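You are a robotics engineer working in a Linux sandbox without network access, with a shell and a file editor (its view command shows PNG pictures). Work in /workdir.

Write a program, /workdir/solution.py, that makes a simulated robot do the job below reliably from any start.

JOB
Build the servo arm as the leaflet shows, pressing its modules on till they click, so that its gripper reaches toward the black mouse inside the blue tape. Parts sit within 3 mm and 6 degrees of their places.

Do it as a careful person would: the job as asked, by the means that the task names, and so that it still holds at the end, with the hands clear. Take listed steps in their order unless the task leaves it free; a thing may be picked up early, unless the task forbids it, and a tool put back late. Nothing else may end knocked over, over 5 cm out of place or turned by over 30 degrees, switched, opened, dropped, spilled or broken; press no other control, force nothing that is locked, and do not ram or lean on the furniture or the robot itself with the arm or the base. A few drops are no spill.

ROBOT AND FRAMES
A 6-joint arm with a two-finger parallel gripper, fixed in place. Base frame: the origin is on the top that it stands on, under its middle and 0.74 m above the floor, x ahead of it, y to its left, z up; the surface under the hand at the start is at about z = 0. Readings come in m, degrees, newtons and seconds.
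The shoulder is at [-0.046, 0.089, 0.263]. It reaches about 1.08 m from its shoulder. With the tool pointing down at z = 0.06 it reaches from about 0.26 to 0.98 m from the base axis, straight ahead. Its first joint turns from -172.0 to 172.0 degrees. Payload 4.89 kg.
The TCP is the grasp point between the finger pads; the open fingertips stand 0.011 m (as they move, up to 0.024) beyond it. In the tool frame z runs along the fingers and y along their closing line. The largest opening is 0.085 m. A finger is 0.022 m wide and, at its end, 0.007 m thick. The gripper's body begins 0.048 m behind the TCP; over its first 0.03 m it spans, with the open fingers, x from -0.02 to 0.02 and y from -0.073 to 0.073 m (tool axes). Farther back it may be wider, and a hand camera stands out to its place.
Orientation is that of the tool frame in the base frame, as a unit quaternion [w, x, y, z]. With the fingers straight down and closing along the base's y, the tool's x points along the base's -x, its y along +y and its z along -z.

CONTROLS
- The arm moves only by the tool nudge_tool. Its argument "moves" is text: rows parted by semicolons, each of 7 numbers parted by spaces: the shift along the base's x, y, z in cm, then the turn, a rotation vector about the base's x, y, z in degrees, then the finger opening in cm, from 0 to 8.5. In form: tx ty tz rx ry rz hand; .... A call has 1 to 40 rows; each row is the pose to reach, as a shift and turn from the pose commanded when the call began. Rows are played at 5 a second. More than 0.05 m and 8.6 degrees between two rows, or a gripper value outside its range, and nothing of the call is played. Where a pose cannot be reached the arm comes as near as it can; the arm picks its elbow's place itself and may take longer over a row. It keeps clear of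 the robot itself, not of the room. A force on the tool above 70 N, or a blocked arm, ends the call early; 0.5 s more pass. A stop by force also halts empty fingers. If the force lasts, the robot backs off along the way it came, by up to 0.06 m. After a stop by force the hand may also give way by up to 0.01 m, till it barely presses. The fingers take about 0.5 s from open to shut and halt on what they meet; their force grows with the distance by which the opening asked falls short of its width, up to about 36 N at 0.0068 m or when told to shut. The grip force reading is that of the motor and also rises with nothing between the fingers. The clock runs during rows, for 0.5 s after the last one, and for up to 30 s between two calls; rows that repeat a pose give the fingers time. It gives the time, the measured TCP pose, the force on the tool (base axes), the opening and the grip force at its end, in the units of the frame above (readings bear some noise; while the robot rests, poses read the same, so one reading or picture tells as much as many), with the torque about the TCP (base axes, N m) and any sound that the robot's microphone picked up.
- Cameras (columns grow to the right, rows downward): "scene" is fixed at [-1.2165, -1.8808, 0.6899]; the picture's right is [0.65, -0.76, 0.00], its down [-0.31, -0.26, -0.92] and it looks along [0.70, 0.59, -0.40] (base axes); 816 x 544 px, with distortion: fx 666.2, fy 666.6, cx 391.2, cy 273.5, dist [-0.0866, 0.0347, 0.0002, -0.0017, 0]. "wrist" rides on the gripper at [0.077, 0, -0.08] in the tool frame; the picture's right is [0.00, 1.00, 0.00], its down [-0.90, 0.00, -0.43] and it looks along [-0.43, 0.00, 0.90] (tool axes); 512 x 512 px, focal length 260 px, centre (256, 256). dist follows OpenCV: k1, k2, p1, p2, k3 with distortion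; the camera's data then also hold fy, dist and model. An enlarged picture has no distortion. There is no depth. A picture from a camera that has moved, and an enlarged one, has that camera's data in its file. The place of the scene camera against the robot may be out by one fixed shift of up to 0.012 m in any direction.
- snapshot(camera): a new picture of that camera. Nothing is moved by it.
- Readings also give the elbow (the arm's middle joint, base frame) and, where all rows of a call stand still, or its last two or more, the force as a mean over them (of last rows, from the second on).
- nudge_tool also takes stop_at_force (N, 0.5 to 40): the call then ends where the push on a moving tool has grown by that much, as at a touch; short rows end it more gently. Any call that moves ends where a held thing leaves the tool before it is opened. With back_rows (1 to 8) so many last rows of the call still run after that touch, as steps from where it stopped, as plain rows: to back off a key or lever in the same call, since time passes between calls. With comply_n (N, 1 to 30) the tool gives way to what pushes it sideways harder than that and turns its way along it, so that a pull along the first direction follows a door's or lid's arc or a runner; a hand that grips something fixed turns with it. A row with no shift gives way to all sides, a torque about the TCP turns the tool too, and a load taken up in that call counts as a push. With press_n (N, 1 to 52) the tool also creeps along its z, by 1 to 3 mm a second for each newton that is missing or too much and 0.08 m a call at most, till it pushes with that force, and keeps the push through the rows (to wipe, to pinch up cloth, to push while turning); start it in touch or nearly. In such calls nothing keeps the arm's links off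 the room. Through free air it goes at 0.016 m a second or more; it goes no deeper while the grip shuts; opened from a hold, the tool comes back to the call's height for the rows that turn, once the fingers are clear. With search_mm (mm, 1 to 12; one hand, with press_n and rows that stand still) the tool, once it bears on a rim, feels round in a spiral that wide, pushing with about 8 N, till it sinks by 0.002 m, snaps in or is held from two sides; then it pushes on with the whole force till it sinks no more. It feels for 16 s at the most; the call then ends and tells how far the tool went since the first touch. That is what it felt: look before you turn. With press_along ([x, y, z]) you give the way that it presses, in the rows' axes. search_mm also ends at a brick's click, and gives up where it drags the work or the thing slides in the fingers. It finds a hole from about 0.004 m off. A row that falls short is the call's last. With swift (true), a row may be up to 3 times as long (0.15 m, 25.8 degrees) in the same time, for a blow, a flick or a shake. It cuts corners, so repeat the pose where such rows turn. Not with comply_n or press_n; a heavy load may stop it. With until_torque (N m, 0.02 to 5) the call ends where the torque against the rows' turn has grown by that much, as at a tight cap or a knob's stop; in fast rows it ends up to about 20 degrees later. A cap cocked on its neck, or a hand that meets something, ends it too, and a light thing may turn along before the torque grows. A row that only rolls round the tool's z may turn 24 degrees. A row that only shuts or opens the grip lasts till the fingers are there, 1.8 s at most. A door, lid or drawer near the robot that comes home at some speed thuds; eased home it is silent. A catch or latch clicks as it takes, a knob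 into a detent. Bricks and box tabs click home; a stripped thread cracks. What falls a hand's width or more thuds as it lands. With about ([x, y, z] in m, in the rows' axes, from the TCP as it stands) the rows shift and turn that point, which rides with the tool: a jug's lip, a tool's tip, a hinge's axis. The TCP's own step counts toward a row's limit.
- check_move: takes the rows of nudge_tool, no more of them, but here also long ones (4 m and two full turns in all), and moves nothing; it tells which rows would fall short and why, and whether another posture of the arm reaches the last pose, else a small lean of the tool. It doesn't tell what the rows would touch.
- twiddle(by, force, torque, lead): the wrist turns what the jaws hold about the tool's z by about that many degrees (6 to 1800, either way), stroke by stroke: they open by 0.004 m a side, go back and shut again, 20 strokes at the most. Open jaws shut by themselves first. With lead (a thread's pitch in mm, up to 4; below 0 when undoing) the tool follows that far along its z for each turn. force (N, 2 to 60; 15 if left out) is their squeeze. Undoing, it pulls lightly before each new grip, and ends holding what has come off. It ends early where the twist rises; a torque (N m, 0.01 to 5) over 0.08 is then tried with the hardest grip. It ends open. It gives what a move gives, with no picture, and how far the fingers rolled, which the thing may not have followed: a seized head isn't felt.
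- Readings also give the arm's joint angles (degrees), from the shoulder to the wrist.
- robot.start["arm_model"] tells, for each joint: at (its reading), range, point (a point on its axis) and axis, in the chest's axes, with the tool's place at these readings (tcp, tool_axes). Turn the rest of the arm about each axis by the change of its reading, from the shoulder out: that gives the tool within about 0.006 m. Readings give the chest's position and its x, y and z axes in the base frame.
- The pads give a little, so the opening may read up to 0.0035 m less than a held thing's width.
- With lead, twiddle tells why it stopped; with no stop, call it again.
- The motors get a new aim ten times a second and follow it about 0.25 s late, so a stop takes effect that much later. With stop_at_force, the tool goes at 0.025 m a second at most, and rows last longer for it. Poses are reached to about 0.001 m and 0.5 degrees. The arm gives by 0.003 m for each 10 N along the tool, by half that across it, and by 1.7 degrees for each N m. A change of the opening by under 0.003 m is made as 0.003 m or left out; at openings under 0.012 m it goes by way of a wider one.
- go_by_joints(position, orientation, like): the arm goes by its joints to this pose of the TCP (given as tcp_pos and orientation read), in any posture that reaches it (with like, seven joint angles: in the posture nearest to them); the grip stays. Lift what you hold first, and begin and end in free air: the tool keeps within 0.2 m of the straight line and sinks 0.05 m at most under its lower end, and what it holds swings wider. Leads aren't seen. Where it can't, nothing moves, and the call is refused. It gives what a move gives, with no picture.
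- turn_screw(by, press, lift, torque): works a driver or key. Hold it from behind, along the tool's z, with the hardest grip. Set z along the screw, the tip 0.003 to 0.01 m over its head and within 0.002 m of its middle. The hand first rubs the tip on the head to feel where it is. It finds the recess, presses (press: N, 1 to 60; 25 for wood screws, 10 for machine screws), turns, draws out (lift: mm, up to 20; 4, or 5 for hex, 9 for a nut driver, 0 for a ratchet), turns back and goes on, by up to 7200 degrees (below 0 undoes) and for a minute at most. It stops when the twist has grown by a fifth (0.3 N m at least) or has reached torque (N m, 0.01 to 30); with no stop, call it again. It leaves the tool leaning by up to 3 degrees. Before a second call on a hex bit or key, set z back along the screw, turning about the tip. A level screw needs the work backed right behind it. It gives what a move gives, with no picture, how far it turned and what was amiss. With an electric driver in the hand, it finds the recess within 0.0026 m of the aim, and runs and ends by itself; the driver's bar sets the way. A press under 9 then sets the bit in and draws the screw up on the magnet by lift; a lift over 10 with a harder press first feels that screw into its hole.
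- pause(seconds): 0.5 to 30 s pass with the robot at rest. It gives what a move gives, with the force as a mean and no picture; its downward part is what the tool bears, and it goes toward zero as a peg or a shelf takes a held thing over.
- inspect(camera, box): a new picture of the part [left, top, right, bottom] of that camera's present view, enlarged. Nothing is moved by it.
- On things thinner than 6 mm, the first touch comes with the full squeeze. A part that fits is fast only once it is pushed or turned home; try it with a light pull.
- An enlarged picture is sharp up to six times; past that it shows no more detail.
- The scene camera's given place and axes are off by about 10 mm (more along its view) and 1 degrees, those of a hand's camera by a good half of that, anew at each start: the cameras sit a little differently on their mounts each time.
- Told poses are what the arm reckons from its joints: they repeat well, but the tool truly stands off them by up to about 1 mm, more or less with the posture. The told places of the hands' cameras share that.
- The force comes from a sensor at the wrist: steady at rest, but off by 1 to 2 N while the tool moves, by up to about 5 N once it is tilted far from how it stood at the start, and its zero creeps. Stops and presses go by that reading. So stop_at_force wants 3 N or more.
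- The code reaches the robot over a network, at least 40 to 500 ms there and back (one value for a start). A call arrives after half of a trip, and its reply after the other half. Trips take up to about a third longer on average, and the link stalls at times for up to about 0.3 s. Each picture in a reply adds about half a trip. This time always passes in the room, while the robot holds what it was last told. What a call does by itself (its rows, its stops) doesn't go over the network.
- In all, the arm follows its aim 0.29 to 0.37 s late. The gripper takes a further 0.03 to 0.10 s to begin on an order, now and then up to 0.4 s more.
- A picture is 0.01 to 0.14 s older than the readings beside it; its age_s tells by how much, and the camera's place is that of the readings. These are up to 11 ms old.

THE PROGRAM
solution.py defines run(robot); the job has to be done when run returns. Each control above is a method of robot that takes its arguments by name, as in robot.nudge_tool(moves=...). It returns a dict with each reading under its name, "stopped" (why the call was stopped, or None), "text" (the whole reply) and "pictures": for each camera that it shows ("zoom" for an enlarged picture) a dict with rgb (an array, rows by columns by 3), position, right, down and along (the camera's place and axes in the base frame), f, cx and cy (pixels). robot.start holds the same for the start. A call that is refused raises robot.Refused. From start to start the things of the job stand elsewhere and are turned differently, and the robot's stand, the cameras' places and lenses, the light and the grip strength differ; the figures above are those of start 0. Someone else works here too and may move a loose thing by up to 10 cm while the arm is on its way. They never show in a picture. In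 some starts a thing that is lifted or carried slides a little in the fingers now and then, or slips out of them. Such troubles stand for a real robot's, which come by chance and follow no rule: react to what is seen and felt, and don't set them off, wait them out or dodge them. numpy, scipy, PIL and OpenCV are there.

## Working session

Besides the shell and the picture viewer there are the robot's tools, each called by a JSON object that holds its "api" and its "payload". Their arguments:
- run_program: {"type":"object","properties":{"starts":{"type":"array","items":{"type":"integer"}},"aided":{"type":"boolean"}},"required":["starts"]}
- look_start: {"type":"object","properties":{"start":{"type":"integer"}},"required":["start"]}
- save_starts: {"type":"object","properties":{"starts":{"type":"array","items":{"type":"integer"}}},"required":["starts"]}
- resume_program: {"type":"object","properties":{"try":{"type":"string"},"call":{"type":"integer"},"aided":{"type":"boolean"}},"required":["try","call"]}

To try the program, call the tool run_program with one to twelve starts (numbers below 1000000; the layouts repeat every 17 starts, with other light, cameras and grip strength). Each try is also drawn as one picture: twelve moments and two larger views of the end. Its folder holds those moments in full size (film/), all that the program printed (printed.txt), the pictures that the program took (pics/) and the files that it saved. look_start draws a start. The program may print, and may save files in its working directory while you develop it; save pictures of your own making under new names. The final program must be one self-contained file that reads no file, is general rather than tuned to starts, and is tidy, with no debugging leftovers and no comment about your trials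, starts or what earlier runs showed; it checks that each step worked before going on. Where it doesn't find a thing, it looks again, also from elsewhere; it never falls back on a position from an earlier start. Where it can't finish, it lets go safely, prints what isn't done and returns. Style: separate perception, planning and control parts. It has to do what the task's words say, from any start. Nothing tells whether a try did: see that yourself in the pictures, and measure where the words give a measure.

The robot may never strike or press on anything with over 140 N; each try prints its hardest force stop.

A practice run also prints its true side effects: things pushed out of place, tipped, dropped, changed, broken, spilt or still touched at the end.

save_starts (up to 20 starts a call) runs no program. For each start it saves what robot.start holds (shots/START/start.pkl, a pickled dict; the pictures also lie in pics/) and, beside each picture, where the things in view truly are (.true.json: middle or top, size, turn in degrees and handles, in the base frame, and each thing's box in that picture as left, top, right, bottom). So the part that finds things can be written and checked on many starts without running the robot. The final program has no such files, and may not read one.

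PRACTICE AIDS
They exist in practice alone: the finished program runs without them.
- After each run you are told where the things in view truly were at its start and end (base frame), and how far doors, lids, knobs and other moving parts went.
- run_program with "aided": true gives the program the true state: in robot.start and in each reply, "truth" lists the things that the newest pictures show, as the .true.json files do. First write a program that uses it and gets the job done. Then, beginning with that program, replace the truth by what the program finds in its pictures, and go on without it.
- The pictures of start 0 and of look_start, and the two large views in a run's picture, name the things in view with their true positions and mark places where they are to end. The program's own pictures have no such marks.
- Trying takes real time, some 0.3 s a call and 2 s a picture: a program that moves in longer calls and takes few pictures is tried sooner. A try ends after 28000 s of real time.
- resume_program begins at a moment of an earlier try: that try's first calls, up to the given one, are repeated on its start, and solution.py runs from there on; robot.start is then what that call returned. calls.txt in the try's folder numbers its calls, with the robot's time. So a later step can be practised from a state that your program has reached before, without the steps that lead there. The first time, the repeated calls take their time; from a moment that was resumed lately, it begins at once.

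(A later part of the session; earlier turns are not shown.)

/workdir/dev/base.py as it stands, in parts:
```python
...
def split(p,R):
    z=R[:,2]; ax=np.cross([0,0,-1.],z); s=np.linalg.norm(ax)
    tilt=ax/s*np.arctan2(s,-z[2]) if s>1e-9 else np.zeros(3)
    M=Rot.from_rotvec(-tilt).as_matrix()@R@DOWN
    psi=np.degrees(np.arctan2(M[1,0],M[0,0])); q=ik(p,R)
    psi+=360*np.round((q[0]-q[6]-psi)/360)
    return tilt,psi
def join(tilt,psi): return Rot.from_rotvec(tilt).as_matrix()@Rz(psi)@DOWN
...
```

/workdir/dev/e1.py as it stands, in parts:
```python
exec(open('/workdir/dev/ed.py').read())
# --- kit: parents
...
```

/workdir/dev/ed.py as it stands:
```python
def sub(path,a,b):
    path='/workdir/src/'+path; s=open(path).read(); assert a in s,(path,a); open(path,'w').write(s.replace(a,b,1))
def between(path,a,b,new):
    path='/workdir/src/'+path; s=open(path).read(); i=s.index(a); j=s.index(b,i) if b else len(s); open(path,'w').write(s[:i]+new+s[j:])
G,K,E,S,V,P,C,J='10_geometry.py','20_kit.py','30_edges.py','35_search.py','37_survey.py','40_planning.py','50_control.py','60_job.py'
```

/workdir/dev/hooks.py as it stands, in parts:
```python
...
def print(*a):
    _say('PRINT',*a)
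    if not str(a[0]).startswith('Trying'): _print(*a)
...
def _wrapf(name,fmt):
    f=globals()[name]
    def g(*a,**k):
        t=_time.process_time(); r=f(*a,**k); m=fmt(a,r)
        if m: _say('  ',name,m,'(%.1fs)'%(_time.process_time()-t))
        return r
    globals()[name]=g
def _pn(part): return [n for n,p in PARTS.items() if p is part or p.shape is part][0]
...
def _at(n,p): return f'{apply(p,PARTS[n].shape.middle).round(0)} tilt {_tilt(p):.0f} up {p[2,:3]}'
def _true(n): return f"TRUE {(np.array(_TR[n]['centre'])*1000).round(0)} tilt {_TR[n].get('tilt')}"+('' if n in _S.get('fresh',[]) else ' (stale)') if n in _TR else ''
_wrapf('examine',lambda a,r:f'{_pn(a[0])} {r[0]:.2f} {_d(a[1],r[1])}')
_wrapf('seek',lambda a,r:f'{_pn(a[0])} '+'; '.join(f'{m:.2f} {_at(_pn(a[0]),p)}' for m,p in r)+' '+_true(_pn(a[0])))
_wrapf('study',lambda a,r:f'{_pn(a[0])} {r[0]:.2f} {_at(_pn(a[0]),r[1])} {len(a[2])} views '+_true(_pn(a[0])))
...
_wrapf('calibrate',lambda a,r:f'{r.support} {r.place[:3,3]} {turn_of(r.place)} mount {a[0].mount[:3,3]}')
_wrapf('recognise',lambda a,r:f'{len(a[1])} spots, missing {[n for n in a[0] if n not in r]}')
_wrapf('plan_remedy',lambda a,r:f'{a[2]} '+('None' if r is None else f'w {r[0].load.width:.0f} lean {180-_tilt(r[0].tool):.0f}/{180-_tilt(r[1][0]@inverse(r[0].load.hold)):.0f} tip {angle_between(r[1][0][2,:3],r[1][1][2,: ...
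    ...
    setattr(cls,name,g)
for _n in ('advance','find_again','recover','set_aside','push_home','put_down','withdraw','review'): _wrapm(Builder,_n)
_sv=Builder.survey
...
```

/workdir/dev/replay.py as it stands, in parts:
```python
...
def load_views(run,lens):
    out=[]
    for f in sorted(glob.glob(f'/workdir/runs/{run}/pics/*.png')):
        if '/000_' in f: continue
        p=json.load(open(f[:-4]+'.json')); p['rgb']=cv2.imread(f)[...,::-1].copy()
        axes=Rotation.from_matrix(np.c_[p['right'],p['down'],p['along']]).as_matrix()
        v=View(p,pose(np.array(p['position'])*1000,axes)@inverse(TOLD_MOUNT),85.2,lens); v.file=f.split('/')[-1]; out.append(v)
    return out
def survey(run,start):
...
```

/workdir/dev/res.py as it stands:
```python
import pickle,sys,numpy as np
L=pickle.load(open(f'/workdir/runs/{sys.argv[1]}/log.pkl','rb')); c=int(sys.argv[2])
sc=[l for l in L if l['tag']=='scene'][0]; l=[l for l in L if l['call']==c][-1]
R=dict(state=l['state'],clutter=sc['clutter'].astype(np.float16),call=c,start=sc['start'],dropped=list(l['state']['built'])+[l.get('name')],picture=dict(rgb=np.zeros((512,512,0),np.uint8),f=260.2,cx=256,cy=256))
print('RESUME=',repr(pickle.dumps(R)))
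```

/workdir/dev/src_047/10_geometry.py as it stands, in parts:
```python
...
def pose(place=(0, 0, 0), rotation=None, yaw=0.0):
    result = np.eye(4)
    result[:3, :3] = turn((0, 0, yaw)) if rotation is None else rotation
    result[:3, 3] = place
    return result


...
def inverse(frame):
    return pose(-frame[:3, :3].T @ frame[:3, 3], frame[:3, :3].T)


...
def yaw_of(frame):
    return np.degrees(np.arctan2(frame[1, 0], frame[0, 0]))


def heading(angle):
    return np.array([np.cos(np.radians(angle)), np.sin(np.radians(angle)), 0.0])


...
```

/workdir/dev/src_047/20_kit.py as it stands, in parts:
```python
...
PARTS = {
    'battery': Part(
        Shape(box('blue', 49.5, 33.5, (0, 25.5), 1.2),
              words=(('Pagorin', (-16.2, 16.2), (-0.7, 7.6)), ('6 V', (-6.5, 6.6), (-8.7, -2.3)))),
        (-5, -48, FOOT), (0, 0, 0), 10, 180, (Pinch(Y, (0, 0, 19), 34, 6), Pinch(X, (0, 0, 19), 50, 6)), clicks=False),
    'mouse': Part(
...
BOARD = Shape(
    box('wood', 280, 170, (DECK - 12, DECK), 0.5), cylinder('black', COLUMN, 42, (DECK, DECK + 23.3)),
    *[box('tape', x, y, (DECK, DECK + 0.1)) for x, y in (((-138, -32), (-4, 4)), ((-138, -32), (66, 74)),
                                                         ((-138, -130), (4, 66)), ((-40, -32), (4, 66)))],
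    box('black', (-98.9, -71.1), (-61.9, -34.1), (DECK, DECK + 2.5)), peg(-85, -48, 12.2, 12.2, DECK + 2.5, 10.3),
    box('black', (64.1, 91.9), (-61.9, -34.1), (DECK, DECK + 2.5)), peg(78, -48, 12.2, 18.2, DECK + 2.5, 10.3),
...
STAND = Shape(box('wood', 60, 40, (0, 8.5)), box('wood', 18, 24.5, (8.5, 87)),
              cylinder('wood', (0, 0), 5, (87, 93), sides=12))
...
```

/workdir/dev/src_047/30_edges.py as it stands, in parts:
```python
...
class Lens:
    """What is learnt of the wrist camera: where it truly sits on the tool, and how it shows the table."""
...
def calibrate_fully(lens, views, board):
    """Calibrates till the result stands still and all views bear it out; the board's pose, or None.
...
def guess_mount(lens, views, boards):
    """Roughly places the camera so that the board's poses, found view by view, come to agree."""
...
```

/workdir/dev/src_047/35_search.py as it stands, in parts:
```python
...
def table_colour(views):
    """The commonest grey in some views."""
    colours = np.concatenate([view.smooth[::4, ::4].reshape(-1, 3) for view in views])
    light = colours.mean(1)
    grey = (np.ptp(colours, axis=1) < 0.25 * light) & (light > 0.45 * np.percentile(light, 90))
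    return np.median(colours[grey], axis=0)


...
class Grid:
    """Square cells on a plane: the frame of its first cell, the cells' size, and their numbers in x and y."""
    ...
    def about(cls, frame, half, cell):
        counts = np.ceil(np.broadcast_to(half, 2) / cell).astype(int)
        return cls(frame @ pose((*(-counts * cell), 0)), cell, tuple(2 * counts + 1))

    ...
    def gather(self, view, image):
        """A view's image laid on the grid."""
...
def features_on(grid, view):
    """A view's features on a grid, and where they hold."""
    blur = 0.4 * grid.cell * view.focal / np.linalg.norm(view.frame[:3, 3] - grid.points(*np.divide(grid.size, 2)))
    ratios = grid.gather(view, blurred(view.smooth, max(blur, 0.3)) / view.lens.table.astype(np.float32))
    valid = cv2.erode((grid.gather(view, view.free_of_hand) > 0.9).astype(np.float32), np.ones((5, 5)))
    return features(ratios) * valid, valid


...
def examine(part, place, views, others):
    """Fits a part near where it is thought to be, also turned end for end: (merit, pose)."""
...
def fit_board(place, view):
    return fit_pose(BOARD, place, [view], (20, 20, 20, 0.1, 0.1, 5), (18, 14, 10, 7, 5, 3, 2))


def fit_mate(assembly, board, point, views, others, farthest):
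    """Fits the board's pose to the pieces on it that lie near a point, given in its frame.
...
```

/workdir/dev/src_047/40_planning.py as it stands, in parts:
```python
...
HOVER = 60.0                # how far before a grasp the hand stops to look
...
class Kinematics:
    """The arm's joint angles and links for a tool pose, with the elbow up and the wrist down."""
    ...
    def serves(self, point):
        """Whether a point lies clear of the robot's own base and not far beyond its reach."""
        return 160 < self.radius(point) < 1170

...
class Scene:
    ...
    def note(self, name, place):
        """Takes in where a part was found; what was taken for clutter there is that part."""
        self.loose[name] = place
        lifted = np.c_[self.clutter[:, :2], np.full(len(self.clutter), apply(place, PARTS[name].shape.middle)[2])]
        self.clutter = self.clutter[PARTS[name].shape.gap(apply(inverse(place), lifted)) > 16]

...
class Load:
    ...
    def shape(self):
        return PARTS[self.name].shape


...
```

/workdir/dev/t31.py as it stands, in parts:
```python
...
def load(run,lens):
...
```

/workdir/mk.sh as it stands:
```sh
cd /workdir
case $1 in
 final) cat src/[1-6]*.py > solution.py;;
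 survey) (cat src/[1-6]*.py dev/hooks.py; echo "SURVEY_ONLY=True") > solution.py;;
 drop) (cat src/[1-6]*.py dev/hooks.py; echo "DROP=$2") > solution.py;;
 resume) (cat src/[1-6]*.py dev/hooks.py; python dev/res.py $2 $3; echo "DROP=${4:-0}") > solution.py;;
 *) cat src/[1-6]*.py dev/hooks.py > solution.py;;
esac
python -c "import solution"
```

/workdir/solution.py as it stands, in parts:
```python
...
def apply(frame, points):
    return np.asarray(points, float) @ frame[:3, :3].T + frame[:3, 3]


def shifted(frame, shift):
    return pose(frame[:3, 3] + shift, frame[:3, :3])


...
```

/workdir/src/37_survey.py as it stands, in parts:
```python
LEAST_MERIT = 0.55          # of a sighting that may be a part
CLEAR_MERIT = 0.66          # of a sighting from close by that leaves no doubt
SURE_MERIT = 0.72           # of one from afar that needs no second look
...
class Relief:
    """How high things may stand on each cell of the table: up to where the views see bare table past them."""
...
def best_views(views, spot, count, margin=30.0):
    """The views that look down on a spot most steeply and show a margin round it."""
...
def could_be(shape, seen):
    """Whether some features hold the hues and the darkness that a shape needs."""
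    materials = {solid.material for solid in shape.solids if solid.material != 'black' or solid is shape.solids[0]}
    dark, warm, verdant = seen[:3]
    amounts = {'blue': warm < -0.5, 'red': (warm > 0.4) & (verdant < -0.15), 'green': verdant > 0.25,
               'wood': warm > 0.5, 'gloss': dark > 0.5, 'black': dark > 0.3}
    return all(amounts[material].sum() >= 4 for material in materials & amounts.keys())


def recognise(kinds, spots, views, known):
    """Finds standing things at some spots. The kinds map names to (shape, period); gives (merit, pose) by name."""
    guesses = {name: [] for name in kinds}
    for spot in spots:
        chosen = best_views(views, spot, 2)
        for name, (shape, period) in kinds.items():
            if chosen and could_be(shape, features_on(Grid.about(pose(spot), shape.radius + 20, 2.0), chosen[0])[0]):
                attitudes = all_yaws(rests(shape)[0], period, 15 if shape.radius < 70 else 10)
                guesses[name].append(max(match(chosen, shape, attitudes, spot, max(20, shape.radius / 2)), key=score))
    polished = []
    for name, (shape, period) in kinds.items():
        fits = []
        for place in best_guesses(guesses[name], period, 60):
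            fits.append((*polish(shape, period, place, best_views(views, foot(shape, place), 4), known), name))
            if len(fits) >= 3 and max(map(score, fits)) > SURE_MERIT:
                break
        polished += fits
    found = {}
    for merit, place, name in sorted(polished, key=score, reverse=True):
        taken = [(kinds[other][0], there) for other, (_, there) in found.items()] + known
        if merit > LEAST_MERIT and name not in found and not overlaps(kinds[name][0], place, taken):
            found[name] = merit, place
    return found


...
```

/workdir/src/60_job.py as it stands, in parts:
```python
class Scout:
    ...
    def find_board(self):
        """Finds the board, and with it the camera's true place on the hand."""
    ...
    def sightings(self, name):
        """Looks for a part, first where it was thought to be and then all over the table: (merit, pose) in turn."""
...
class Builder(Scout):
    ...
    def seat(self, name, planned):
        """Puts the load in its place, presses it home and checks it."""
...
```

```bash
cd /workdir && cat > /tmp/t.py <<'E'
__name__='x'; exec(open('/workdir/dev/replay.py').read())
for c in('scene','wrist'):
    j=json.load(open(f'/workdir/shots/415926/pics/000_{c}.true.json'))
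    for o in (j if isinstance(j,list) else [x for v in j.values() if isinstance(v,list) for x in v]):
        if isinstance(o,dict) and 'contr' in o.get('name',''): print(o); spot=np.r_[np.array(o['centre'][:2])*1000,0]
lens,K,board,views,leaflets=survey('030_start415926','415926')
d=pickle.load(open('/workdir/dev/sv/030_start415926.pkl','rb'))
near=sorted(d['spots'],key=lambda s:np.linalg.norm(s-spot))[:2]; print(near,lens.table)
ims=[]
for s in near:
    ch=best_views(views,s,2); sh=PARTS['controller'].shape
    for v in ch:
        g=Grid.about(pose(s),sh.radius+20,2.0); f=features_on(g,v)[0]
        print(v.file,could_be(sh,f),(f[2]>0.25).sum(),f[2].max(),(f[1]<-0.5).sum(),(f[0]>0.3).sum(),{x.material for x in sh.solids})
        ims.append(cv2.resize(g.gather(v,v.rgb)[...,::-1],(300,300)))
cv2.imwrite('/workdir/dev/o.png',np.hstack(ims))
E
python /tmp/t.py
```

```text
{'name': 'servo controller', 'centre': [0.271, -0.177, 0.012], 'size': [0.06, 0.046, 0.023], 'yaw': 167.0, 'tilt': 0, 'foot_top_z': [0.0, 0.023], 'box': [275, 167, 282, 177]}
{'name': 'servo controller', 'centre': [0.271, -0.177, 0.012], 'size': [0.06, 0.046, 0.023], 'yaw': 167.0, 'tilt': 0, 'foot_top_z': [0.0, 0.023], 'box': [268, 0, 318, 49]}
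[array([ 278.5, -174.2,    1.2]), array([ 247.3, -182.6,    1.2])] [133.8 133.3 127. ]
040_zoom.png False 0 0.23878501 73 102 {'green', 'black', 'blue', 'metal'}
104_zoom.png True 98 0.34856448 76 155 {'green', 'black', 'blue', 'metal'}
040_zoom.png False 0 0.23970716 72 101 {'green', 'black', 'blue', 'metal'}
045_zoom.png True 358 0.6978893 82 228 {'green', 'black', 'blue', 'metal'}
```

View /workdir/dev/o.png

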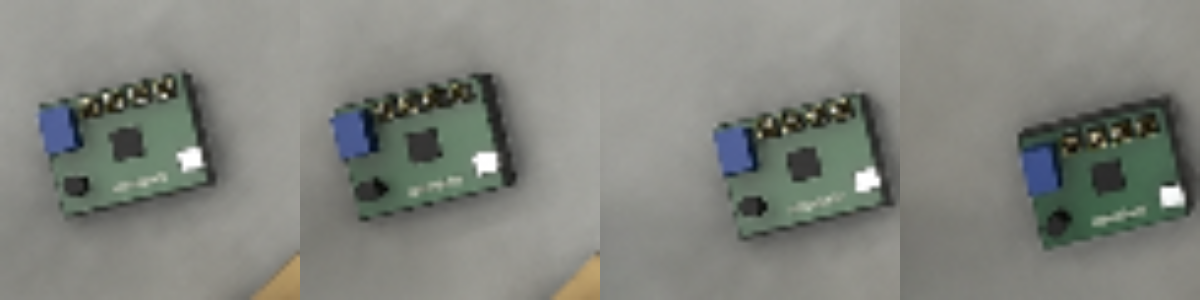

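```bash
cd /workdir && cat > /tmp/e.py <<'E'
exec(open('/workdir/dev/ed.py').read())
sub(V,"'green': verdant > 0.25","'green': verdant > 0.15")
sub(V,'''            if chosen and could_be(shape, features_on(Grid.about(pose(spot), shape.radius + 20, 2.0), chosen[0])[0]):
''','''            grid = Grid.about(pose(spot), shape.radius + 20, 2.0)
            if any(could_be(shape, features_on(grid, view)[0]) for view in chosen):
''')
E
python /tmp/e.py; pkill -f t38.py; cat > dev/t40.py <<'E'
import sys,os,time
os.environ['OMP_NUM_THREADS']='1'; os.environ['OPENBLAS_NUM_THREADS']='1'
__name__='x'; exec(open('/workdir/dev/replay.py').read())
cv2.setNumThreads(1)
runs=['030_start415926','038_start5003','047_start6002','047_start6008','030_start48211','028_start111','047_start6006','047_start6000']
for run in runs[int(sys.argv[1])::2]:
    lens,K,board,views,leaflets=survey(run,run.split('start')[1]); views=views[:30]; t=time.process_time()
    kinds={n:(p.shape,p.period) for n,p in PARTS.items()}|{'stand':(STAND,180)}
    relief=Relief(Grid.about(board,(660,440),4.0),views); known=[(BOARD,board)]+leaflets
    spots=[s for s in relief.spots(known) if K.serves(s)]
    found=recognise(kinds,spots,views,known); old=pickle.load(open(f'/workdir/dev/sv/{run}.pkl','rb'))['out']
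    print(run,'%.0fs'%(time.process_time()-t),'missing',[n for n in kinds if n not in found],'doubt',[(n,round(m,2)) for n,(m,p) in found.items() if m<SURE_MERIT],
          'differs',[n for n,(m,p) in found.items() if old[n] and np.linalg.norm((max(old[n],key=lambda o:o[1])[2]-p)[:2,3])>3],flush=True)
E
(python dev/t40.py 0 > dev/e0.txt 2>&1 &) ; python dev/t40.py 1 > dev/e1.txt 2>&1; sleep 20; cat dev/e0.txt dev/e1.txt
```

```text
030_start415926 80s missing [] doubt [] differs []
047_start6002 56s missing [] doubt [('controller', np.float64(0.68))] differs []
030_start48211 61s missing [] doubt [] differs []
047_start6006 72s missing [] doubt [] differs []
038_start5003 79s missing [] doubt [] differs []
047_start6008 59s missing [] doubt [('camera', np.float64(0.72)), ('controller', np.float64(0.71))] differs []
028_start111 66s missing [] doubt [('controller', np.float64(0.68))] differs []
047_start6000 56s missing [] doubt [] differs []
```

```bash
cd /workdir && python - <<'E'
s=open('dev/hooks.py').read()
s=s.replace("""_wrapf('seek',lambda a,r:f'{_pn(a[0])} '+'; '.join(f'{m:.2f} {_at(_pn(a[0]),p)}' for m,p in r)+' '+_true(_pn(a[0])))""",
"""_wrapf('far_apart',lambda a,r:f'{_pn(a[0])} '+'; '.join(f'{m:.2f} {_at(_pn(a[0]),p)}' for m,p in r)+' '+_true(_pn(a[0])))""")
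s=s.replace("""missing {[n for n in a[0] if n not in r]}')""","""missing {[n for n in a[0] if n not in r]} low {[(n,round(float(m),2)) for n,(m,p) in r.items() if m<0.75]}')
_rec=recognise
def recognise(*a):
    r=_rec(*a)
    for n,(m,x,y,yaw) in globals().get('CORRUPT',{}).items():
        R=pose(yaw=yaw); r[n]=m,shifted(R,np.r_[np.subtract((x,y),apply(R,PARTS[n].shape.middle)[:2]),r[n][1][2,3]])
    return r""")
s=s.replace("'advance','find_again',","'advance','search',")
open('dev/hooks.py','w').write(s)
E
sh mk.sh && echo "CORRUPT={'mouse':(0.64,287.1,-625.5,136),'wrist servo':(0.9,-86.4,-309.3,90),'turntable':(0.9,208,-537,132),'upper arm link':(0.6,-99.9,-350,90)}" >> solution.py && python -c "import solution"
```

```text
(no output)
```

{"api": "run_program", "payload": {"starts": [6008], "aided": true}}

```text
start 6008: the program ran to its end; ended at 2291 s after 1419 calls; force stops 0; side effects: none; picture: runs/055_start6008/film.png
truly, at the start (base frame, m): arm battery middle [0.489, -0.156, 0.013], turned 115.0 degrees; black mouse middle [0.626, -0.173, 0.016], turned -21.0 degrees; servo controller middle [0.434, -0.094, 0.012], turned -150.0 degrees; red stop button middle [0.537, -0.057, 0.013], turned 13.0 degrees; base servo middle [0.795, -0.557, 0.024], turned 155.0 degrees; turntable middle [0.581, -0.584, 0.012], turned 2.0 degrees; shoulder servo middle [0.959, -0.428, 0.024], turned 71.0 degrees; upper arm link middle [0.875, -0.421, 0.039], turned -140.0 degrees; blue elbow servo middle [0.911, -0.601, 0.024], turned 67.0 degrees; forearm tube middle [0.777, -0.34, 0.013], turned -31.0 degrees; counterweight middle [0.729, -0.746, 0.008], turned -131.0 degrees; wrist servo middle [0.388, -0.014, 0.033], turned -112.0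 degrees; small gripper middle [0.294, -0.301, 0.06], turned -112.0 degrees; white camera middle [0.525, -0.499, 0.013], turned -16.0 degrees; arm base board middle [0.583, -0.343, 0.019], turned -45.0 degrees; wooden gripper stand middle [0.332, -0.17, 0.047], turned -45.0 degrees
truly, at the end (base frame, m): arm battery middle [0.547, -0.373, 0.029], turned -45.0 degrees; black mouse middle [0.549, -0.258, 0.03], turned -45.0 degrees; servo controller middle [0.605, -0.432, 0.029], turned -45.0 degrees; red stop button middle [0.49, -0.316, 0.03], turned -45.0 degrees; base servo middle [0.655, -0.364, 0.04], turned -45.0 degrees; turntable middle [0.662, -0.371, 0.066], turned -45.0 degrees; shoulder servo middle [0.667, -0.377, 0.091], turned -45.0 degrees; upper arm link middle [0.661, -0.371, 0.144], turned 135.0 degrees; blue elbow servo middle [0.667, -0.376, 0.197], turned -45.0 degrees; forearm tube middle [0.634, -0.343, 0.223], turned -45.0 degrees; counterweight middle [0.682, -0.392, 0.234], turned -45.0 degrees; wrist servo middle [0.566, -0.276, 0.215], turned -46.0 degrees; small gripper middle [0.549, -0.257, 0.162], turned -45.0 degrees; white camera middle [0.566, -0.275, 0.251], turned -45.0 degrees; arm base board middle [0.584, -0.343, 0.019], turned -45.0 degrees
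The servo arm is built.
drops 0 slips 0 other retries 1
```

```bash
cd /workdir; grep -E "recognise|search|far_apart|study|PRINT|advance|plan_remedy|end cpu" runs/055_start6008/log.txt | cut -c1-260
```

```text
[82 103s]    recognise 105 spots, missing [] low [('elbow servo', 0.73), ('camera', 0.71), ('controller', 0.7)] (53.9s)
[82 103s] search camera
[91 143s]    far_apart camera 0.71 [ 525. -499.   13.] tilt 0 up [-0. -0.  1.] TRUE [ 525. -499.   13.] tilt 0 (0.0s)
[103 156s]    study camera 0.80 [ 525. -499.   13.] tilt 0 up [0. 0. 1.] 4 views TRUE [ 525. -499.   13.] tilt 0 (4.2s)
[103 156s] search upper arm link
[114 169s]    far_apart upper arm link 0.54 [-252. -453.   16.] tilt 90 up [-0. -1. -0.]; 0.46 [  57. -386.   16.] tilt 90 up [-0. -1. -0.]; 0.39 [-141. -491.   13.] tilt 90 up [ 1.  0. -0.] TRUE [ 875. -421.   39.] tilt 0 (0.0s)
[192 189s]    study upper arm link 0.52 [  91. -412.   16.] tilt 90 up [-0. -1. -0.] 3 views TRUE [ 875. -421.   39.] tilt 0 (17.5s)
[246 217s]    study upper arm link 0.32 [-154. -517.   27.] tilt 106 up [ 0.58  0.77 -0.27] 2 views TRUE [ 875. -421.   39.] tilt 0 (10.7s)
[270 234s]    far_apart upper arm link 0.67 [-207. -116.   16.] tilt 90 up [-0. -1. -0.]; 0.63 [ 141. -170.   16.] tilt 90 up [-0. -1. -0.]; 0.59 [-333. -569.   16.] tilt 90 up [-0. -1. -0.]; 0.58 [ -39. -285.   16.] tilt 90 up [-0. -1. -0.] TRUE [ 875. -421. 
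[315 264s]    study upper arm link 0.56 [ 125. -135.   17.] tilt 96 up [ 0.12 -0.99 -0.1 ] 3 views TRUE [ 875. -421.   39.] tilt 0 (13.9s)
[393 303s]    study upper arm link 0.58 [ -16. -290.   45.] tilt 145 up [ 0.25 -0.52 -0.82] 4 views TRUE [ 875. -421.   39.] tilt 0 (32.3s)
[402 345s]    far_apart upper arm link 0.56 [195. 109.  16.] tilt 90 up [-0. -1. -0.]; 0.52 [103. 156.  16.] tilt 90 up [-0. -1. -0.]; 0.51 [390. -20.  39.] tilt 0 up [0. 0. 1.]; 0.51 [ 620. -175.   30.] tilt 90 up [-0. -1. -0.] TRUE [ 875. -421.   39.] tilt 0
[414 380s]    study upper arm link 0.52 [183. 109.  12.] tilt 133 up [ 0.01 -0.73 -0.69] 4 views TRUE [ 875. -421.   39.] tilt 0 (38.1s)
[426 422s]    study upper arm link 0.55 [128. 191.  16.] tilt 90 up [-0. -1. -0.] 4 views TRUE [ 875. -421.   39.] tilt 0 (33.6s)
[438 466s]    study upper arm link 0.59 [385. -27.  36.] tilt 118 up [-0.04 -0.88 -0.47] 4 views TRUE [ 875. -421.   39.] tilt 0 (19.0s)
[450 498s]    study upper arm link 0.49 [ 623. -160.   15.] tilt 90 up [-0. -1. -0.] 4 views TRUE [ 875. -421.   39.] tilt 0 (17.5s)
[459 528s]    far_apart upper arm link 0.85 [ 876. -421.   39.] tilt 0 up [ 0. -0.  1.]; 0.50 [ 629. -194.   30.] tilt 90 up [-0. -1. -0.]; 0.44 [ 582. -597.   16.] tilt 90 up [-0. -1. -0.]; 0.40 [ 661. -194.   16.] tilt 90 up [-0. -1. -0.] TRUE [ 875. -421.  
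[459 528s] search controller
[468 550s]    far_apart controller 0.79 [434. -93.  11.] tilt 0 up [-0. -0.  1.]; 0.52 [387.  -5.   9.] tilt 172 up [ 0.13 -0.   -0.99] TRUE [434. -94.  12.] tilt 0 (0.0s)
[480 564s]    study controller 0.82 [434. -93.  12.] tilt 0 up [0. 0. 1.] 4 views TRUE [434. -94.  12.] tilt 0 (7.9s)
[480 564s] search mouse
[489 583s]    far_apart mouse 0.53 [ 328. -666.   16.] tilt 0 up [0. 0. 1.]; 0.53 [ 265. -736.   15.] tilt 174 up [ 0.1  0.  -1. ] TRUE [ 626. -173.   16.] tilt 0 (0.0s)
[501 596s]    study mouse 0.60 [ 313. -653.   12.] tilt 124 up [ 0.04 -0.83 -0.56] 4 views TRUE [ 626. -173.   16.] tilt 0 (20.4s)
[513 628s]    study mouse 0.39 [ 299. -702.   20.] tilt 62 up [ 0.4  -0.79  0.46] 4 views TRUE [ 626. -173.   16.] tilt 0 (23.5s)
[522 662s]    far_apart mouse 0.55 [ 348. -686.   16.] tilt 0 up [0. 0. 1.]; 0.53 [ 238. -803.   15.] tilt 174 up [ 0.1  0.  -1. ]; 0.52 [ 144. -499.   15.] tilt 174 up [ 0.1  0.  -1. ]; 0.50 [ 176. -702.   15.] tilt 174 up [ 0.1  0.  -1. ] TRUE [ 626. -173.  
[534 690s]    study mouse 0.60 [ 329. -669.   11.] tilt 124 up [ 0.03  0.83 -0.56] 4 views TRUE [ 626. -173.   16.] tilt 0 (21.1s)
[546 723s]    study mouse 0.45 [ 276. -767.   12.] tilt 74 up [ 0.44 -0.86  0.28] 4 views TRUE [ 626. -173.   16.] tilt 0 (25.7s)
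[558 761s]    study mouse 0.60 [ 146. -487.   11.] tilt 124 up [ 0.03  0.83 -0.56] 4 views TRUE [ 626. -173.   16.] tilt 0 (29.2s)
[570 803s]    study mouse 0.26 [ 210. -665.   25.] tilt 75 up [ 0.78 -0.57  0.27] 4 views TRUE [ 626. -173.   16.] tilt 0 (24.2s)
[579 840s]    far_apart mouse 0.90 [ 628. -175.   15.] tilt 0 up [-0. -0.  1.]; 0.57 [189. 112.  15.] tilt 0 up [ 0. -0.  1.]; 0.54 [114. 167.  16.] tilt 0 up [-0. -0.  1.]; 0.46 [  58. -253.   16.] tilt 0 up [ 0. -0.  1.] TRUE [ 626. -173.   16.] tilt 0 (0.0s
[579 840s] advance battery
[596 882s] advance mouse
[612 904s] advance stop button
[633 941s] advance controller
[652 979s] advance base servo
[652 979s]    plan_remedy base servo w 20 lean 0/0 tip 0 room 9.0 from [ 795. -556.   24.] tilt 0 up [ 0. -0.  1.] to [ 738. -499.   24.] tilt 0 up [0. 0. 1.] (0.6s)
[667 1000s] advance base servo
[693 1044s] advance turntable
[696 1049s] search turntable
[705 1059s]    far_apart turntable 0.49 [ 174. -690.   12.] tilt 180 up [ 0.  0. -1.]; 0.42 [ 280. -621.   12.] tilt 0 up [-0. -0.  1.] TRUE [ 581. -584.   12.] tilt 0 (0.0s)
[717 1072s]    study turntable 0.20 [ 213. -652.   12.] tilt 180 up [ 0.  0. -1.] 4 views TRUE [ 581. -584.   12.] tilt 0 (11.3s)
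[729 1096s]    study turntable 0.54 [ 291. -629.   15.] tilt 124 up [ 0.04 -0.83 -0.56] 4 views TRUE [ 581. -584.   12.] tilt 0 (16.0s)
[738 1121s]    far_apart turntable 0.53 [ 180. -821.   12.] tilt 180 up [ 0.  0. -1.]; 0.50 [ 324. -679.   12.] tilt 180 up [ 0.  0. -1.]; 0.49 [ 291. -644.   12.] tilt 180 up [ 0.  0. -1.]; 0.49 [  98. -609.   12.] tilt 180 up [ 0.  0. -1.] TRUE [ 581. -584. 
[750 1145s]    study turntable 0.35 [ 215. -818.   10.] tilt 102 up [ 0.62 -0.75 -0.21] 4 views TRUE [ 581. -584.   12.] tilt 0 (19.3s)
[762 1177s]    study turntable 0.52 [ 334. -678.   -2.] tilt 161 up [-0.09  0.32 -0.94] 4 views TRUE [ 581. -584.   12.] tilt 0 (12.9s)
[774 1202s]    study turntable 0.55 [ 305. -643.   15.] tilt 126 up [-0.08 -0.81 -0.59] 4 views TRUE [ 581. -584.   12.] tilt 0 (16.4s)
[786 1230s]    study turntable 0.30 [ 134. -574.   18.] tilt 109 up [-0.76 -0.57 -0.32] 4 views TRUE [ 581. -584.   12.] tilt 0 (14.4s)
[795 1256s]    far_apart turntable 0.53 [200.  87.  12.] tilt 180 up [ 0.  0. -1.]; 0.50 [  73. -408.   12.] tilt 180 up [ 0.  0. -1.]; 0.46 [ 145. -488.   12.] tilt 0 up [-0. -0.  1.]; 0.43 [391.  -5.  12.] tilt 180 up [-0.  0. -1.] TRUE [ 581. -584.   12.] t
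[810 1278s]    study turntable 0.52 [198.  97.   3.] tilt 144 up [ 0.34  0.47 -0.81] 4 views TRUE [ 581. -584.   12.] tilt 0 (13.1s)
[828 1305s]    study turntable 0.50 [  98. -431.   19.] tilt 115 up [-0.78 -0.46 -0.41] 4 views TRUE [ 581. -584.   12.] tilt 0 (17.0s)
[840 1334s]    study turntable 0.52 [ 182. -519.   16.] tilt 124 up [-0.03  0.83 -0.56] 4 views TRUE [ 581. -584.   12.] tilt 0 (12.0s)
[852 1359s]    study turntable 0.62 [400. -40.  40.] tilt 52 up [-0.75  0.22  0.62] 4 views TRUE [ 581. -584.   12.] tilt 0 (15.3s)
[861 1388s]    far_apart turntable 0.88 [ 581. -583.   11.] tilt 0 up [ 0. -0.  1.] TRUE [ 581. -584.   12.] tilt 0 (0.0s)
[888 1436s] advance shoulder servo
[888 1436s]    plan_remedy shoulder servo w 41 lean 23/23 tip 0 room 9.0 from [ 959. -429.   24.] tilt 0 up [ 0. -0.  1.] to [ 782. -456.   24.] tilt 0 up [0. 0. 1.] (1.0s)
[903 1464s] advance shoulder servo
[930 1513s] advance upper arm link
[930 1513s]    plan_remedy elbow servo w 41 lean 30/30 tip 0 room 9.0 from [ 910. -601.   24.] tilt 0 up [0. 0. 1.] to [ 725. -541.   24.] tilt 0 up [0. 0. 1.] (0.7s)
[945 1534s]    plan_remedy forearm w 12 lean 0/0 tip 0 room 9.0 from [ 778. -340.   12.] tilt 0 up [-0.  0.  1.] to [ 782. -315.   13.] tilt 0 up [0. 0. 1.] (1.2s)
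[960 1561s]    plan_remedy counterweight w 28 lean 23/23 tip 0 room 9.0 from [ 729. -746.    8.] tilt 0 up [-0.  0.  1.] to [ 639. -625.    8.] tilt 0 up [0. 0. 1.] (0.3s)
[976 1591s]    plan_remedy wrist servo w 48 lean 0/0 tip 0 room 9.0 from [ -86. -309.   33.] tilt 0 up [0. 0. 1.] to [  32. -438.   33.] tilt 0 up [0. 0. 1.] (0.7s)
[979 1591s]    plan_remedy wrist servo w 48 lean 0/0 tip 0 room 9.0 from [ -86. -309.   33.] tilt 0 up [0. 0. 1.] to [  32. -438.   33.] tilt 0 up [0. 0. 1.] (0.4s)
[982 1591s]    plan_remedy wrist servo w 48 lean 0/0 tip 0 room 9.0 from [ -86. -309.   33.] tilt 0 up [0. 0. 1.] to [  32. -438.   33.] tilt 0 up [0. 0. 1.] (0.4s)
[985 1591s]    plan_remedy wrist servo w 48 lean 8/8 tip 0 room 9.0 from [ -86. -309.   33.] tilt 0 up [0. 0. 1.] to [  32. -438.   33.] tilt 0 up [0. 0. 1.] (0.6s)
[988 1591s]    plan_remedy wrist servo w 48 lean 8/8 tip 0 room 5.5 from [ -86. -309.   33.] tilt 0 up [0. 0. 1.] to [  32. -438.   33.] tilt 0 up [0. 0. 1.] (0.5s)
[991 1591s]    plan_remedy wrist servo w 48 lean 15/15 tip 0 room 9.0 from [ -86. -309.   33.] tilt 0 up [0. 0. 1.] to [  32. -438.   33.] tilt 0 up [0. 0. 1.] (0.4s)
[994 1591s]    plan_remedy wrist servo w 48 lean 15/15 tip 0 room 9.0 from [ -86. -309.   33.] tilt 0 up [0. 0. 1.] to [  32. -438.   33.] tilt 0 up [0. 0. 1.] (0.4s)
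[997 1591s]    plan_remedy wrist servo w 20 lean 30/30 tip 0 room 9.0 from [ -86. -309.   33.] tilt 0 up [0. 0. 1.] to [  32. -438.   33.] tilt 0 up [0. 0. 1.] (1.0s)
[1000 1591s] PRINT Trying again: the wrist servo could not be approached.
[1002 1603s] search wrist servo
[1014 1614s]    far_apart wrist servo 0.53 [  65. -180.   20.] tilt 117 up [ 0.89  0.   -0.45]; 0.49 [-215. -418.   20.] tilt 117 up [ 0.89  0.   -0.45]; 0.42 [  58. -389.   20.] tilt 117 up [ 0.89  0.   -0.45]; 0.41 [ -70. -171.   20.] tilt 117 up [ 0.89  0. 
[1023 1624s]    study wrist servo 0.38 [ 106. -144.   20.] tilt 117 up [ 0.89  0.   -0.45] 3 views TRUE [388. -14.  33.] tilt 0 (stale) (23.6s)
[1077 1660s]    study wrist servo 0.29 [-249. -451.   48.] tilt 45 up [ 0.6  -0.38  0.71] 2 views TRUE [388. -14.  33.] tilt 0 (stale) (14.1s)
[1098 1685s]    study wrist servo 0.53 [  93. -421.    7.] tilt 89 up [1.   0.03 0.01] 3 views TRUE [388. -14.  33.] tilt 0 (stale) (20.3s)
[1122 1714s]    study wrist servo 0.39 [-103. -186.   45.] tilt 96 up [ 0.62  0.78 -0.11] 2 views TRUE [388. -14.  33.] tilt 0 (stale) (16.4s)
[1146 1737s]    far_apart wrist servo 0.61 [ 148. -180.   33.] tilt 0 up [-0.  0.  1.]; 0.57 [-183.    2.   17.] tilt 90 up [-0.  1.  0.]; 0.57 [ 203. -531.   20.] tilt 117 up [ 0.89  0.   -0.45]; 0.55 [ -71. -255.   20.] tilt 117 up [ 0.89  0.   -0.45] TRUE [
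[1155 1759s]    study wrist servo 0.53 [ 137. -195.   52.] tilt 117 up [-0.28  0.85 -0.45] 3 views TRUE [388. -14.  33.] tilt 0 (stale) (24.4s)
[1183 1803s]    study wrist servo 0.41 [-145.   25.   44.] tilt 119 up [-0.76  0.42 -0.49] 2 views TRUE [388. -14.  33.] tilt 0 (stale) (15.8s)
[1196 1846s]    study wrist servo 0.52 [ 229. -560.   -2.] tilt 90 up [ 0.9  -0.44  0.  ] 4 views TRUE [388. -14.  33.] tilt 0 (stale) (37.2s)
[1205 1884s]    study wrist servo 0.29 [-109. -294.   20.] tilt 117 up [ 0.89  0.   -0.45] 3 views TRUE [388. -14.  33.] tilt 0 (stale) (26.1s)
[1214 1921s]    far_apart wrist servo 0.89 [389. -14.  33.] tilt 0 up [ 0. -0.  1.]; 0.54 [206.  77.  20.] tilt 117 up [ 0.89  0.   -0.45]; 0.51 [ 105. -191.   17.] tilt 90 up [-0. -1.  0.]; 0.49 [ 155. -475.   20.] tilt 117 up [ 0.89  0.   -0.45] TRUE [388. -
[1214 1921s] advance upper arm link
[1214 1921s]    plan_remedy upper arm link w 32 lean 0/0 tip 0 room 9.0 from [ 876. -421.   39.] tilt 0 up [ 0. -0.  1.] to [ 782. -456.   39.] tilt 0 up [0. 0. 1.] (0.8s)
[1229 1975s] advance upper arm link
[1252 2016s] advance elbow servo
[1276 2058s] advance forearm
[1301 2104s] advance counterweight
[1325 2143s] advance wrist servo
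[1355 2188s] advance gripper
[1382 2230s] advance camera
[1419 2291s] PRINT The servo arm is built.
[1419 2291s] end cpu 986
```

```bash
cd /workdir && cat > /tmp/e.py <<'E'
exec(open('/workdir/dev/ed.py').read())
between(J,"        best = LEAST_MERIT + 0.05, None","    def find_again",'''        best, found = LEAST_MERIT, None
        for merit, place in self.sightings(name):
            if merit > min(best + 0.05, CLEAR_MERIT):
                best, found = merit, place
            if best > CLEAR_MERIT:
                break
        if found is not None:
            self.scene.note(name, found)
        return found is not None

''')
E
python /tmp/e.py; python - <<'E'
import cv2,glob,numpy as np,json
fs=sorted(glob.glob('runs/047_start6004/pics/*.png'))
fs=[f for f in fs if int(f.split('/')[-1][:3])>=96]; fs=fs[:24]+fs[-4:]
ims=[]
for f in fs:
    im=cv2.resize(cv2.imread(f),(200,200)); j=json.load(open(f[:-4]+'.json'))
    cv2.putText(im,f.split('/')[-1][:3]+' %.2f %.2f'%tuple(j['position'][:2]),(2,14),0,0.5,(0,0,255),1); ims.append(im)
while len(ims)%7: ims.append(ims[0]*0)
cv2.imwrite('dev/o.png',np.vstack([np.hstack(ims[i:i+7]) for i in range(0,len(ims),7)]))
E
grep -n -B1 -A9 "'mouse': Part" src/20_kit.py; grep -n -A12 "def mouse" src/20_kit.py
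```

```text
72-        (-5, -48, FOOT), (0, 0, 0), 10, 180, (Pinch(Y, (0, 0, 19), 34, 6), Pinch(X, (0, 0, 19), 50, 6)), clicks=False),
73:    'mouse': Part(
74-        mouse_shape(), (-85, 35, DECK), (0, 0, 0), 0, 360, (Pinch(Y, (4, 0, 12), 51, 8),), clicks=False),
75-    'stop button': Part(
76-        Shape(cylinder('yellow', (0, 0), 14.9, (0, 14.5)), cylinder('black', (0, 0), 8, (14.5, 19), sides=12),
77-              round_solid('red', (0, 0), [(13, 19), (13, 23.2), (9, 25.2), (3, 26.3)])),
78-        (-85, -48, DECK + 3), (0, 0, 0), 10, 15, (Pinch(X, (0, 0, 9), 30, 6),), round_piece=(Z, 30), keyed_unseen=True),
79-    'controller': Part(
80-        Shape(box('black', 60, 46, (0, 12)), box('green', 59.4, 45.4, (12, 13)),
81-              box('blue', (15, 27), (2, 19), (13, 23)), box('black', (-8, 4), 12, (13, 14.7)),
82-              cylinder('black', (20, -12), 4, (13, 23), sides=12), box('metal', (-30, -21), (-16, -8), (13, 17)),
56:def mouse_shape():
57-    stations = [(-46, 6, 8), (-44, 13, 11), (-39, 19.5, 16), (-31, 23.3, 21.5), (-21, 24.7, 26.5),
58-                (-6, 24.3, 30.7), (7, 25.3, 32), (19, 26, 31), (30, 23.8, 27.3), (38, 19, 21.5),
59-                (44, 11.5, 13), (46, 5, 8)]
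60-    angles = np.radians([0, 25, 50, 72])
61-    rings = [[(x, side * half * np.cos(a), z) for side in (-1, 1) for a, z in
62-              [(0, 0)] + [(a, high * (0.4 + 0.61 * np.sin(a))) for a in angles]]
63-             for x, half, high in stations]
64-    return Shape(Solid('gloss', np.concatenate(rings[:6])), Solid('gloss', np.concatenate(rings[5:])),
65-                 cylinder('wheel', (-28, 20.5), 7, 6, axis=1, sides=12))
66-
67-
68-PARTS = {
```

View /workdir/dev/o.png

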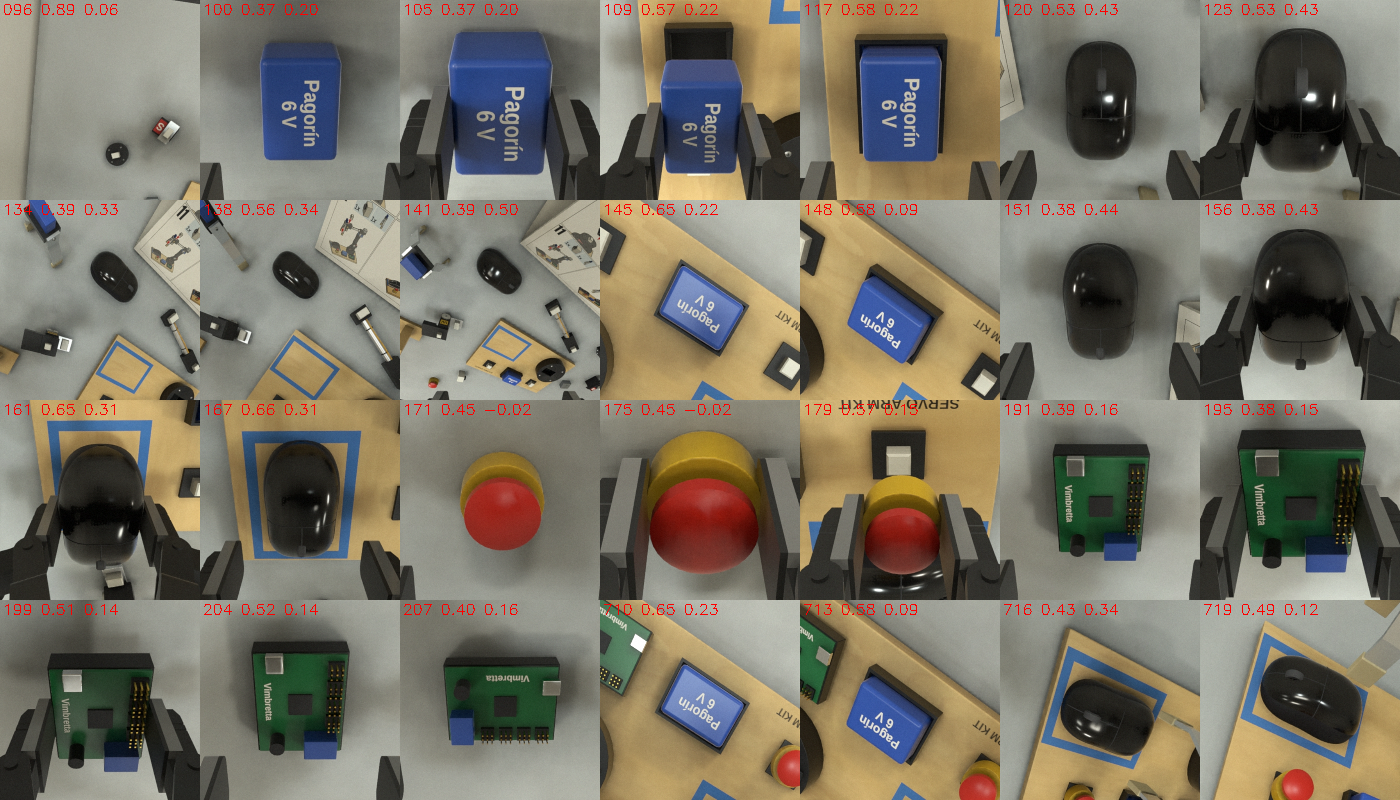

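```bash
cd /workdir && cat > dev/t41.py <<'E'
__name__='x'; exec(open('/workdir/dev/replay.py').read())
np.set_printoptions(precision=2)
def calib(run):
    lens=Lens(); V=load_views(run,lens); K=Kinematics(pickle.load(open(f'/workdir/shots/{run.split("start")[1]}/start.pkl','rb')))
    i=0
    while 'wrist' in V[i+1].file: i+=1
    lens.table=table_colour([V[i]]); board=find_board(V[i],K.shoulder*(1,1,0)+600*heading((0,35,-35,70,-70)[i]))
    j=i+1
    while 'zoom' in V[j].file: j+=1
    views=V[i+1:j]; rough=guess_mount(lens,views,[fit_board(board,v).place for v in views]); board=calibrate_fully(lens,views,rough)
    k=j
    while 'wrist' in V[k].file: k+=2
    lens.table=table_colour(V[j:k][1::2])
    return lens,pose(board[:3,3],yaw=yaw_of(board)),V[k:]
for run in sorted(os.listdir('/workdir/runs')):
    if run[:3] not in sys.argv[1:]: continue
    lens,board,V=calib(run); part=PARTS['mouse']; seat=pose(part.seat); place=board@seat
    def meas(views,opening=85):
        for v in views: v.opening=opening
        merit,seen=examine(part,place,views,[(BOARD,board)])
        b=fit_mate(BOARD,board,seat[:3,3],views,[(part.shape,seen)],4)
        d=inverse(b.place@seat)@seen
        return f'{merit:.2f} abs {(inverse(place)@seen)[:2,3]} rel {d[:2,3]} {yaw_of(d):.1f}'
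    hover=[v for v in V if np.linalg.norm(v.tool[:2,3]-place[:2,3])<12 and abs(v.tool[2,3]-place[2,3]-12-HOVER)<15]
    print(run,'| review',meas(V[-2:]),'| after',[(v.file[:3],round(yaw_of(inverse(board)@v.tool)),meas([v],60)) for v in hover[-1:]],flush=True)
E
python dev/t41.py 047 038
```

```text
038_start5000 | review 0.81 abs [-0.34 -0.32] rel [-0.47  0.05] -0.5 | after [('149', -180, '0.92 abs [-1.05 -0.55] rel [-0.48 -0.  ] -0.4')]
038_start5001 | review 0.86 abs [ 0.76 -0.18] rel [ 0.04 -0.01] -0.6 | after [('148', 180, '0.93 abs [ 0.22 -0.35] rel [0.03 0.21] -0.4')]
038_start5002 | review 0.82 abs [-0.   -0.37] rel [-0.16 -0.37] -0.7 | after [('133', 180, '0.91 abs [-0.41 -0.39] rel [-0.05 -0.12] -0.7')]
038_start5003 | review 0.86 abs [ 1.01 -0.33] rel [ 0.79 -0.09] -0.9 | after [('186', -180, '0.90 abs [ 0.42 -0.35] rel [ 0.84 -0.07] -0.6')]
038_start5004 | review 0.82 abs [-0.08  0.45] rel [ 0.56 -0.48] 0.6 | after [('134', 0, '0.84 abs [-0.1   0.02] rel [ 0.15 -0.02] 0.7')]
038_start5005 | review 0.79 abs [ 1.12 -0.38] rel [ 1.34 -1.05] -0.1 | after [('135', 180, '0.68 abs [7.33 2.33] rel [8.76 1.29] 169.9')]
038_start5006 | review 0.78 abs [ 1.15 -0.54] rel [ 0.5 -0.6] -0.6 | after [('132', 180, '0.92 abs [ 1.59 -0.78] rel [ 0.49 -0.49] -0.6')]
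038_start5007 | review 0.80 abs [-1.2  -0.78] rel [ 0.12 -0.1 ] -0.6 | after [('134', 180, '0.91 abs [-0.05 -0.32] rel [ 0.09 -0.18] -0.6')]
038_start5008 | review 0.82 abs [ 0.1  -0.52] rel [ 0.25 -0.05] -0.2 | after [('129', -180, '0.92 abs [ 0.26 -0.41] rel [0.33 0.09] 0.2')]
047_start6000 | review 0.85 abs [-0.06 -0.49] rel [ 0.25 -0.02] -0.4 | after [('130', -180, '0.92 abs [-0.32 -0.22] rel [0.26 0.27] -0.2')]
047_start6001 | review 0.82 abs [-0.09 -0.03] rel [0.11 0.23] -0.8 | after [('138', 180, '0.91 abs [ 0.32 -0.23] rel [0.28 0.25] -0.4')]
047_start6002 | review 0.82 abs [ 0.71 -0.2 ] rel [0.45 0.27] -0.0 | after [('130', -180, '0.91 abs [ 0.27 -0.52] rel [0.47 0.36] 0.0')]
047_start6003 | review 0.81 abs [ 0.34 -0.45] rel [ 0.26 -0.2 ] 0.2 | after [('133', 180, '0.91 abs [ 0.21 -0.94] rel [ 0.38 -0.38] -0.2')]
047_start6004 | review 0.86 abs [ 2.05 -0.17] rel [ 1.61 -0.22] -0.6 | after [('167', 0, '0.88 abs [ 0.83 -0.6 ] rel [ 1.   -0.18] 0.1')]
047_start6005 | review 0.84 abs [-0.04 -0.46] rel [ 0.28 -0.31] -1.3 | after [('137', 180, '0.91 abs [-0.09 -0.57] rel [ 0.33 -0.18] -0.7')]
047_start6006 | review 0.86 abs [ 1.27 -0.19] rel [ 0.68 -0.07] -0.6 | after [('134', -180, '0.93 abs [ 0.85 -0.23] rel [0.75 0.13] -0.3')]
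047_start6007 | review 0.75 abs [0.82 0.41] rel [1.15 0.76] -1.0 | after [('202', 0, '0.89 abs [0.14 0.41] rel [0.77 0.74] -0.6')]
047_start6008 | review 0.12 abs [0. 0.] rel [0. 0.] 0.0 | after [('168', -180, '0.92 abs [-0.3  -0.19] rel [0.3  0.03] -0.4')]
```

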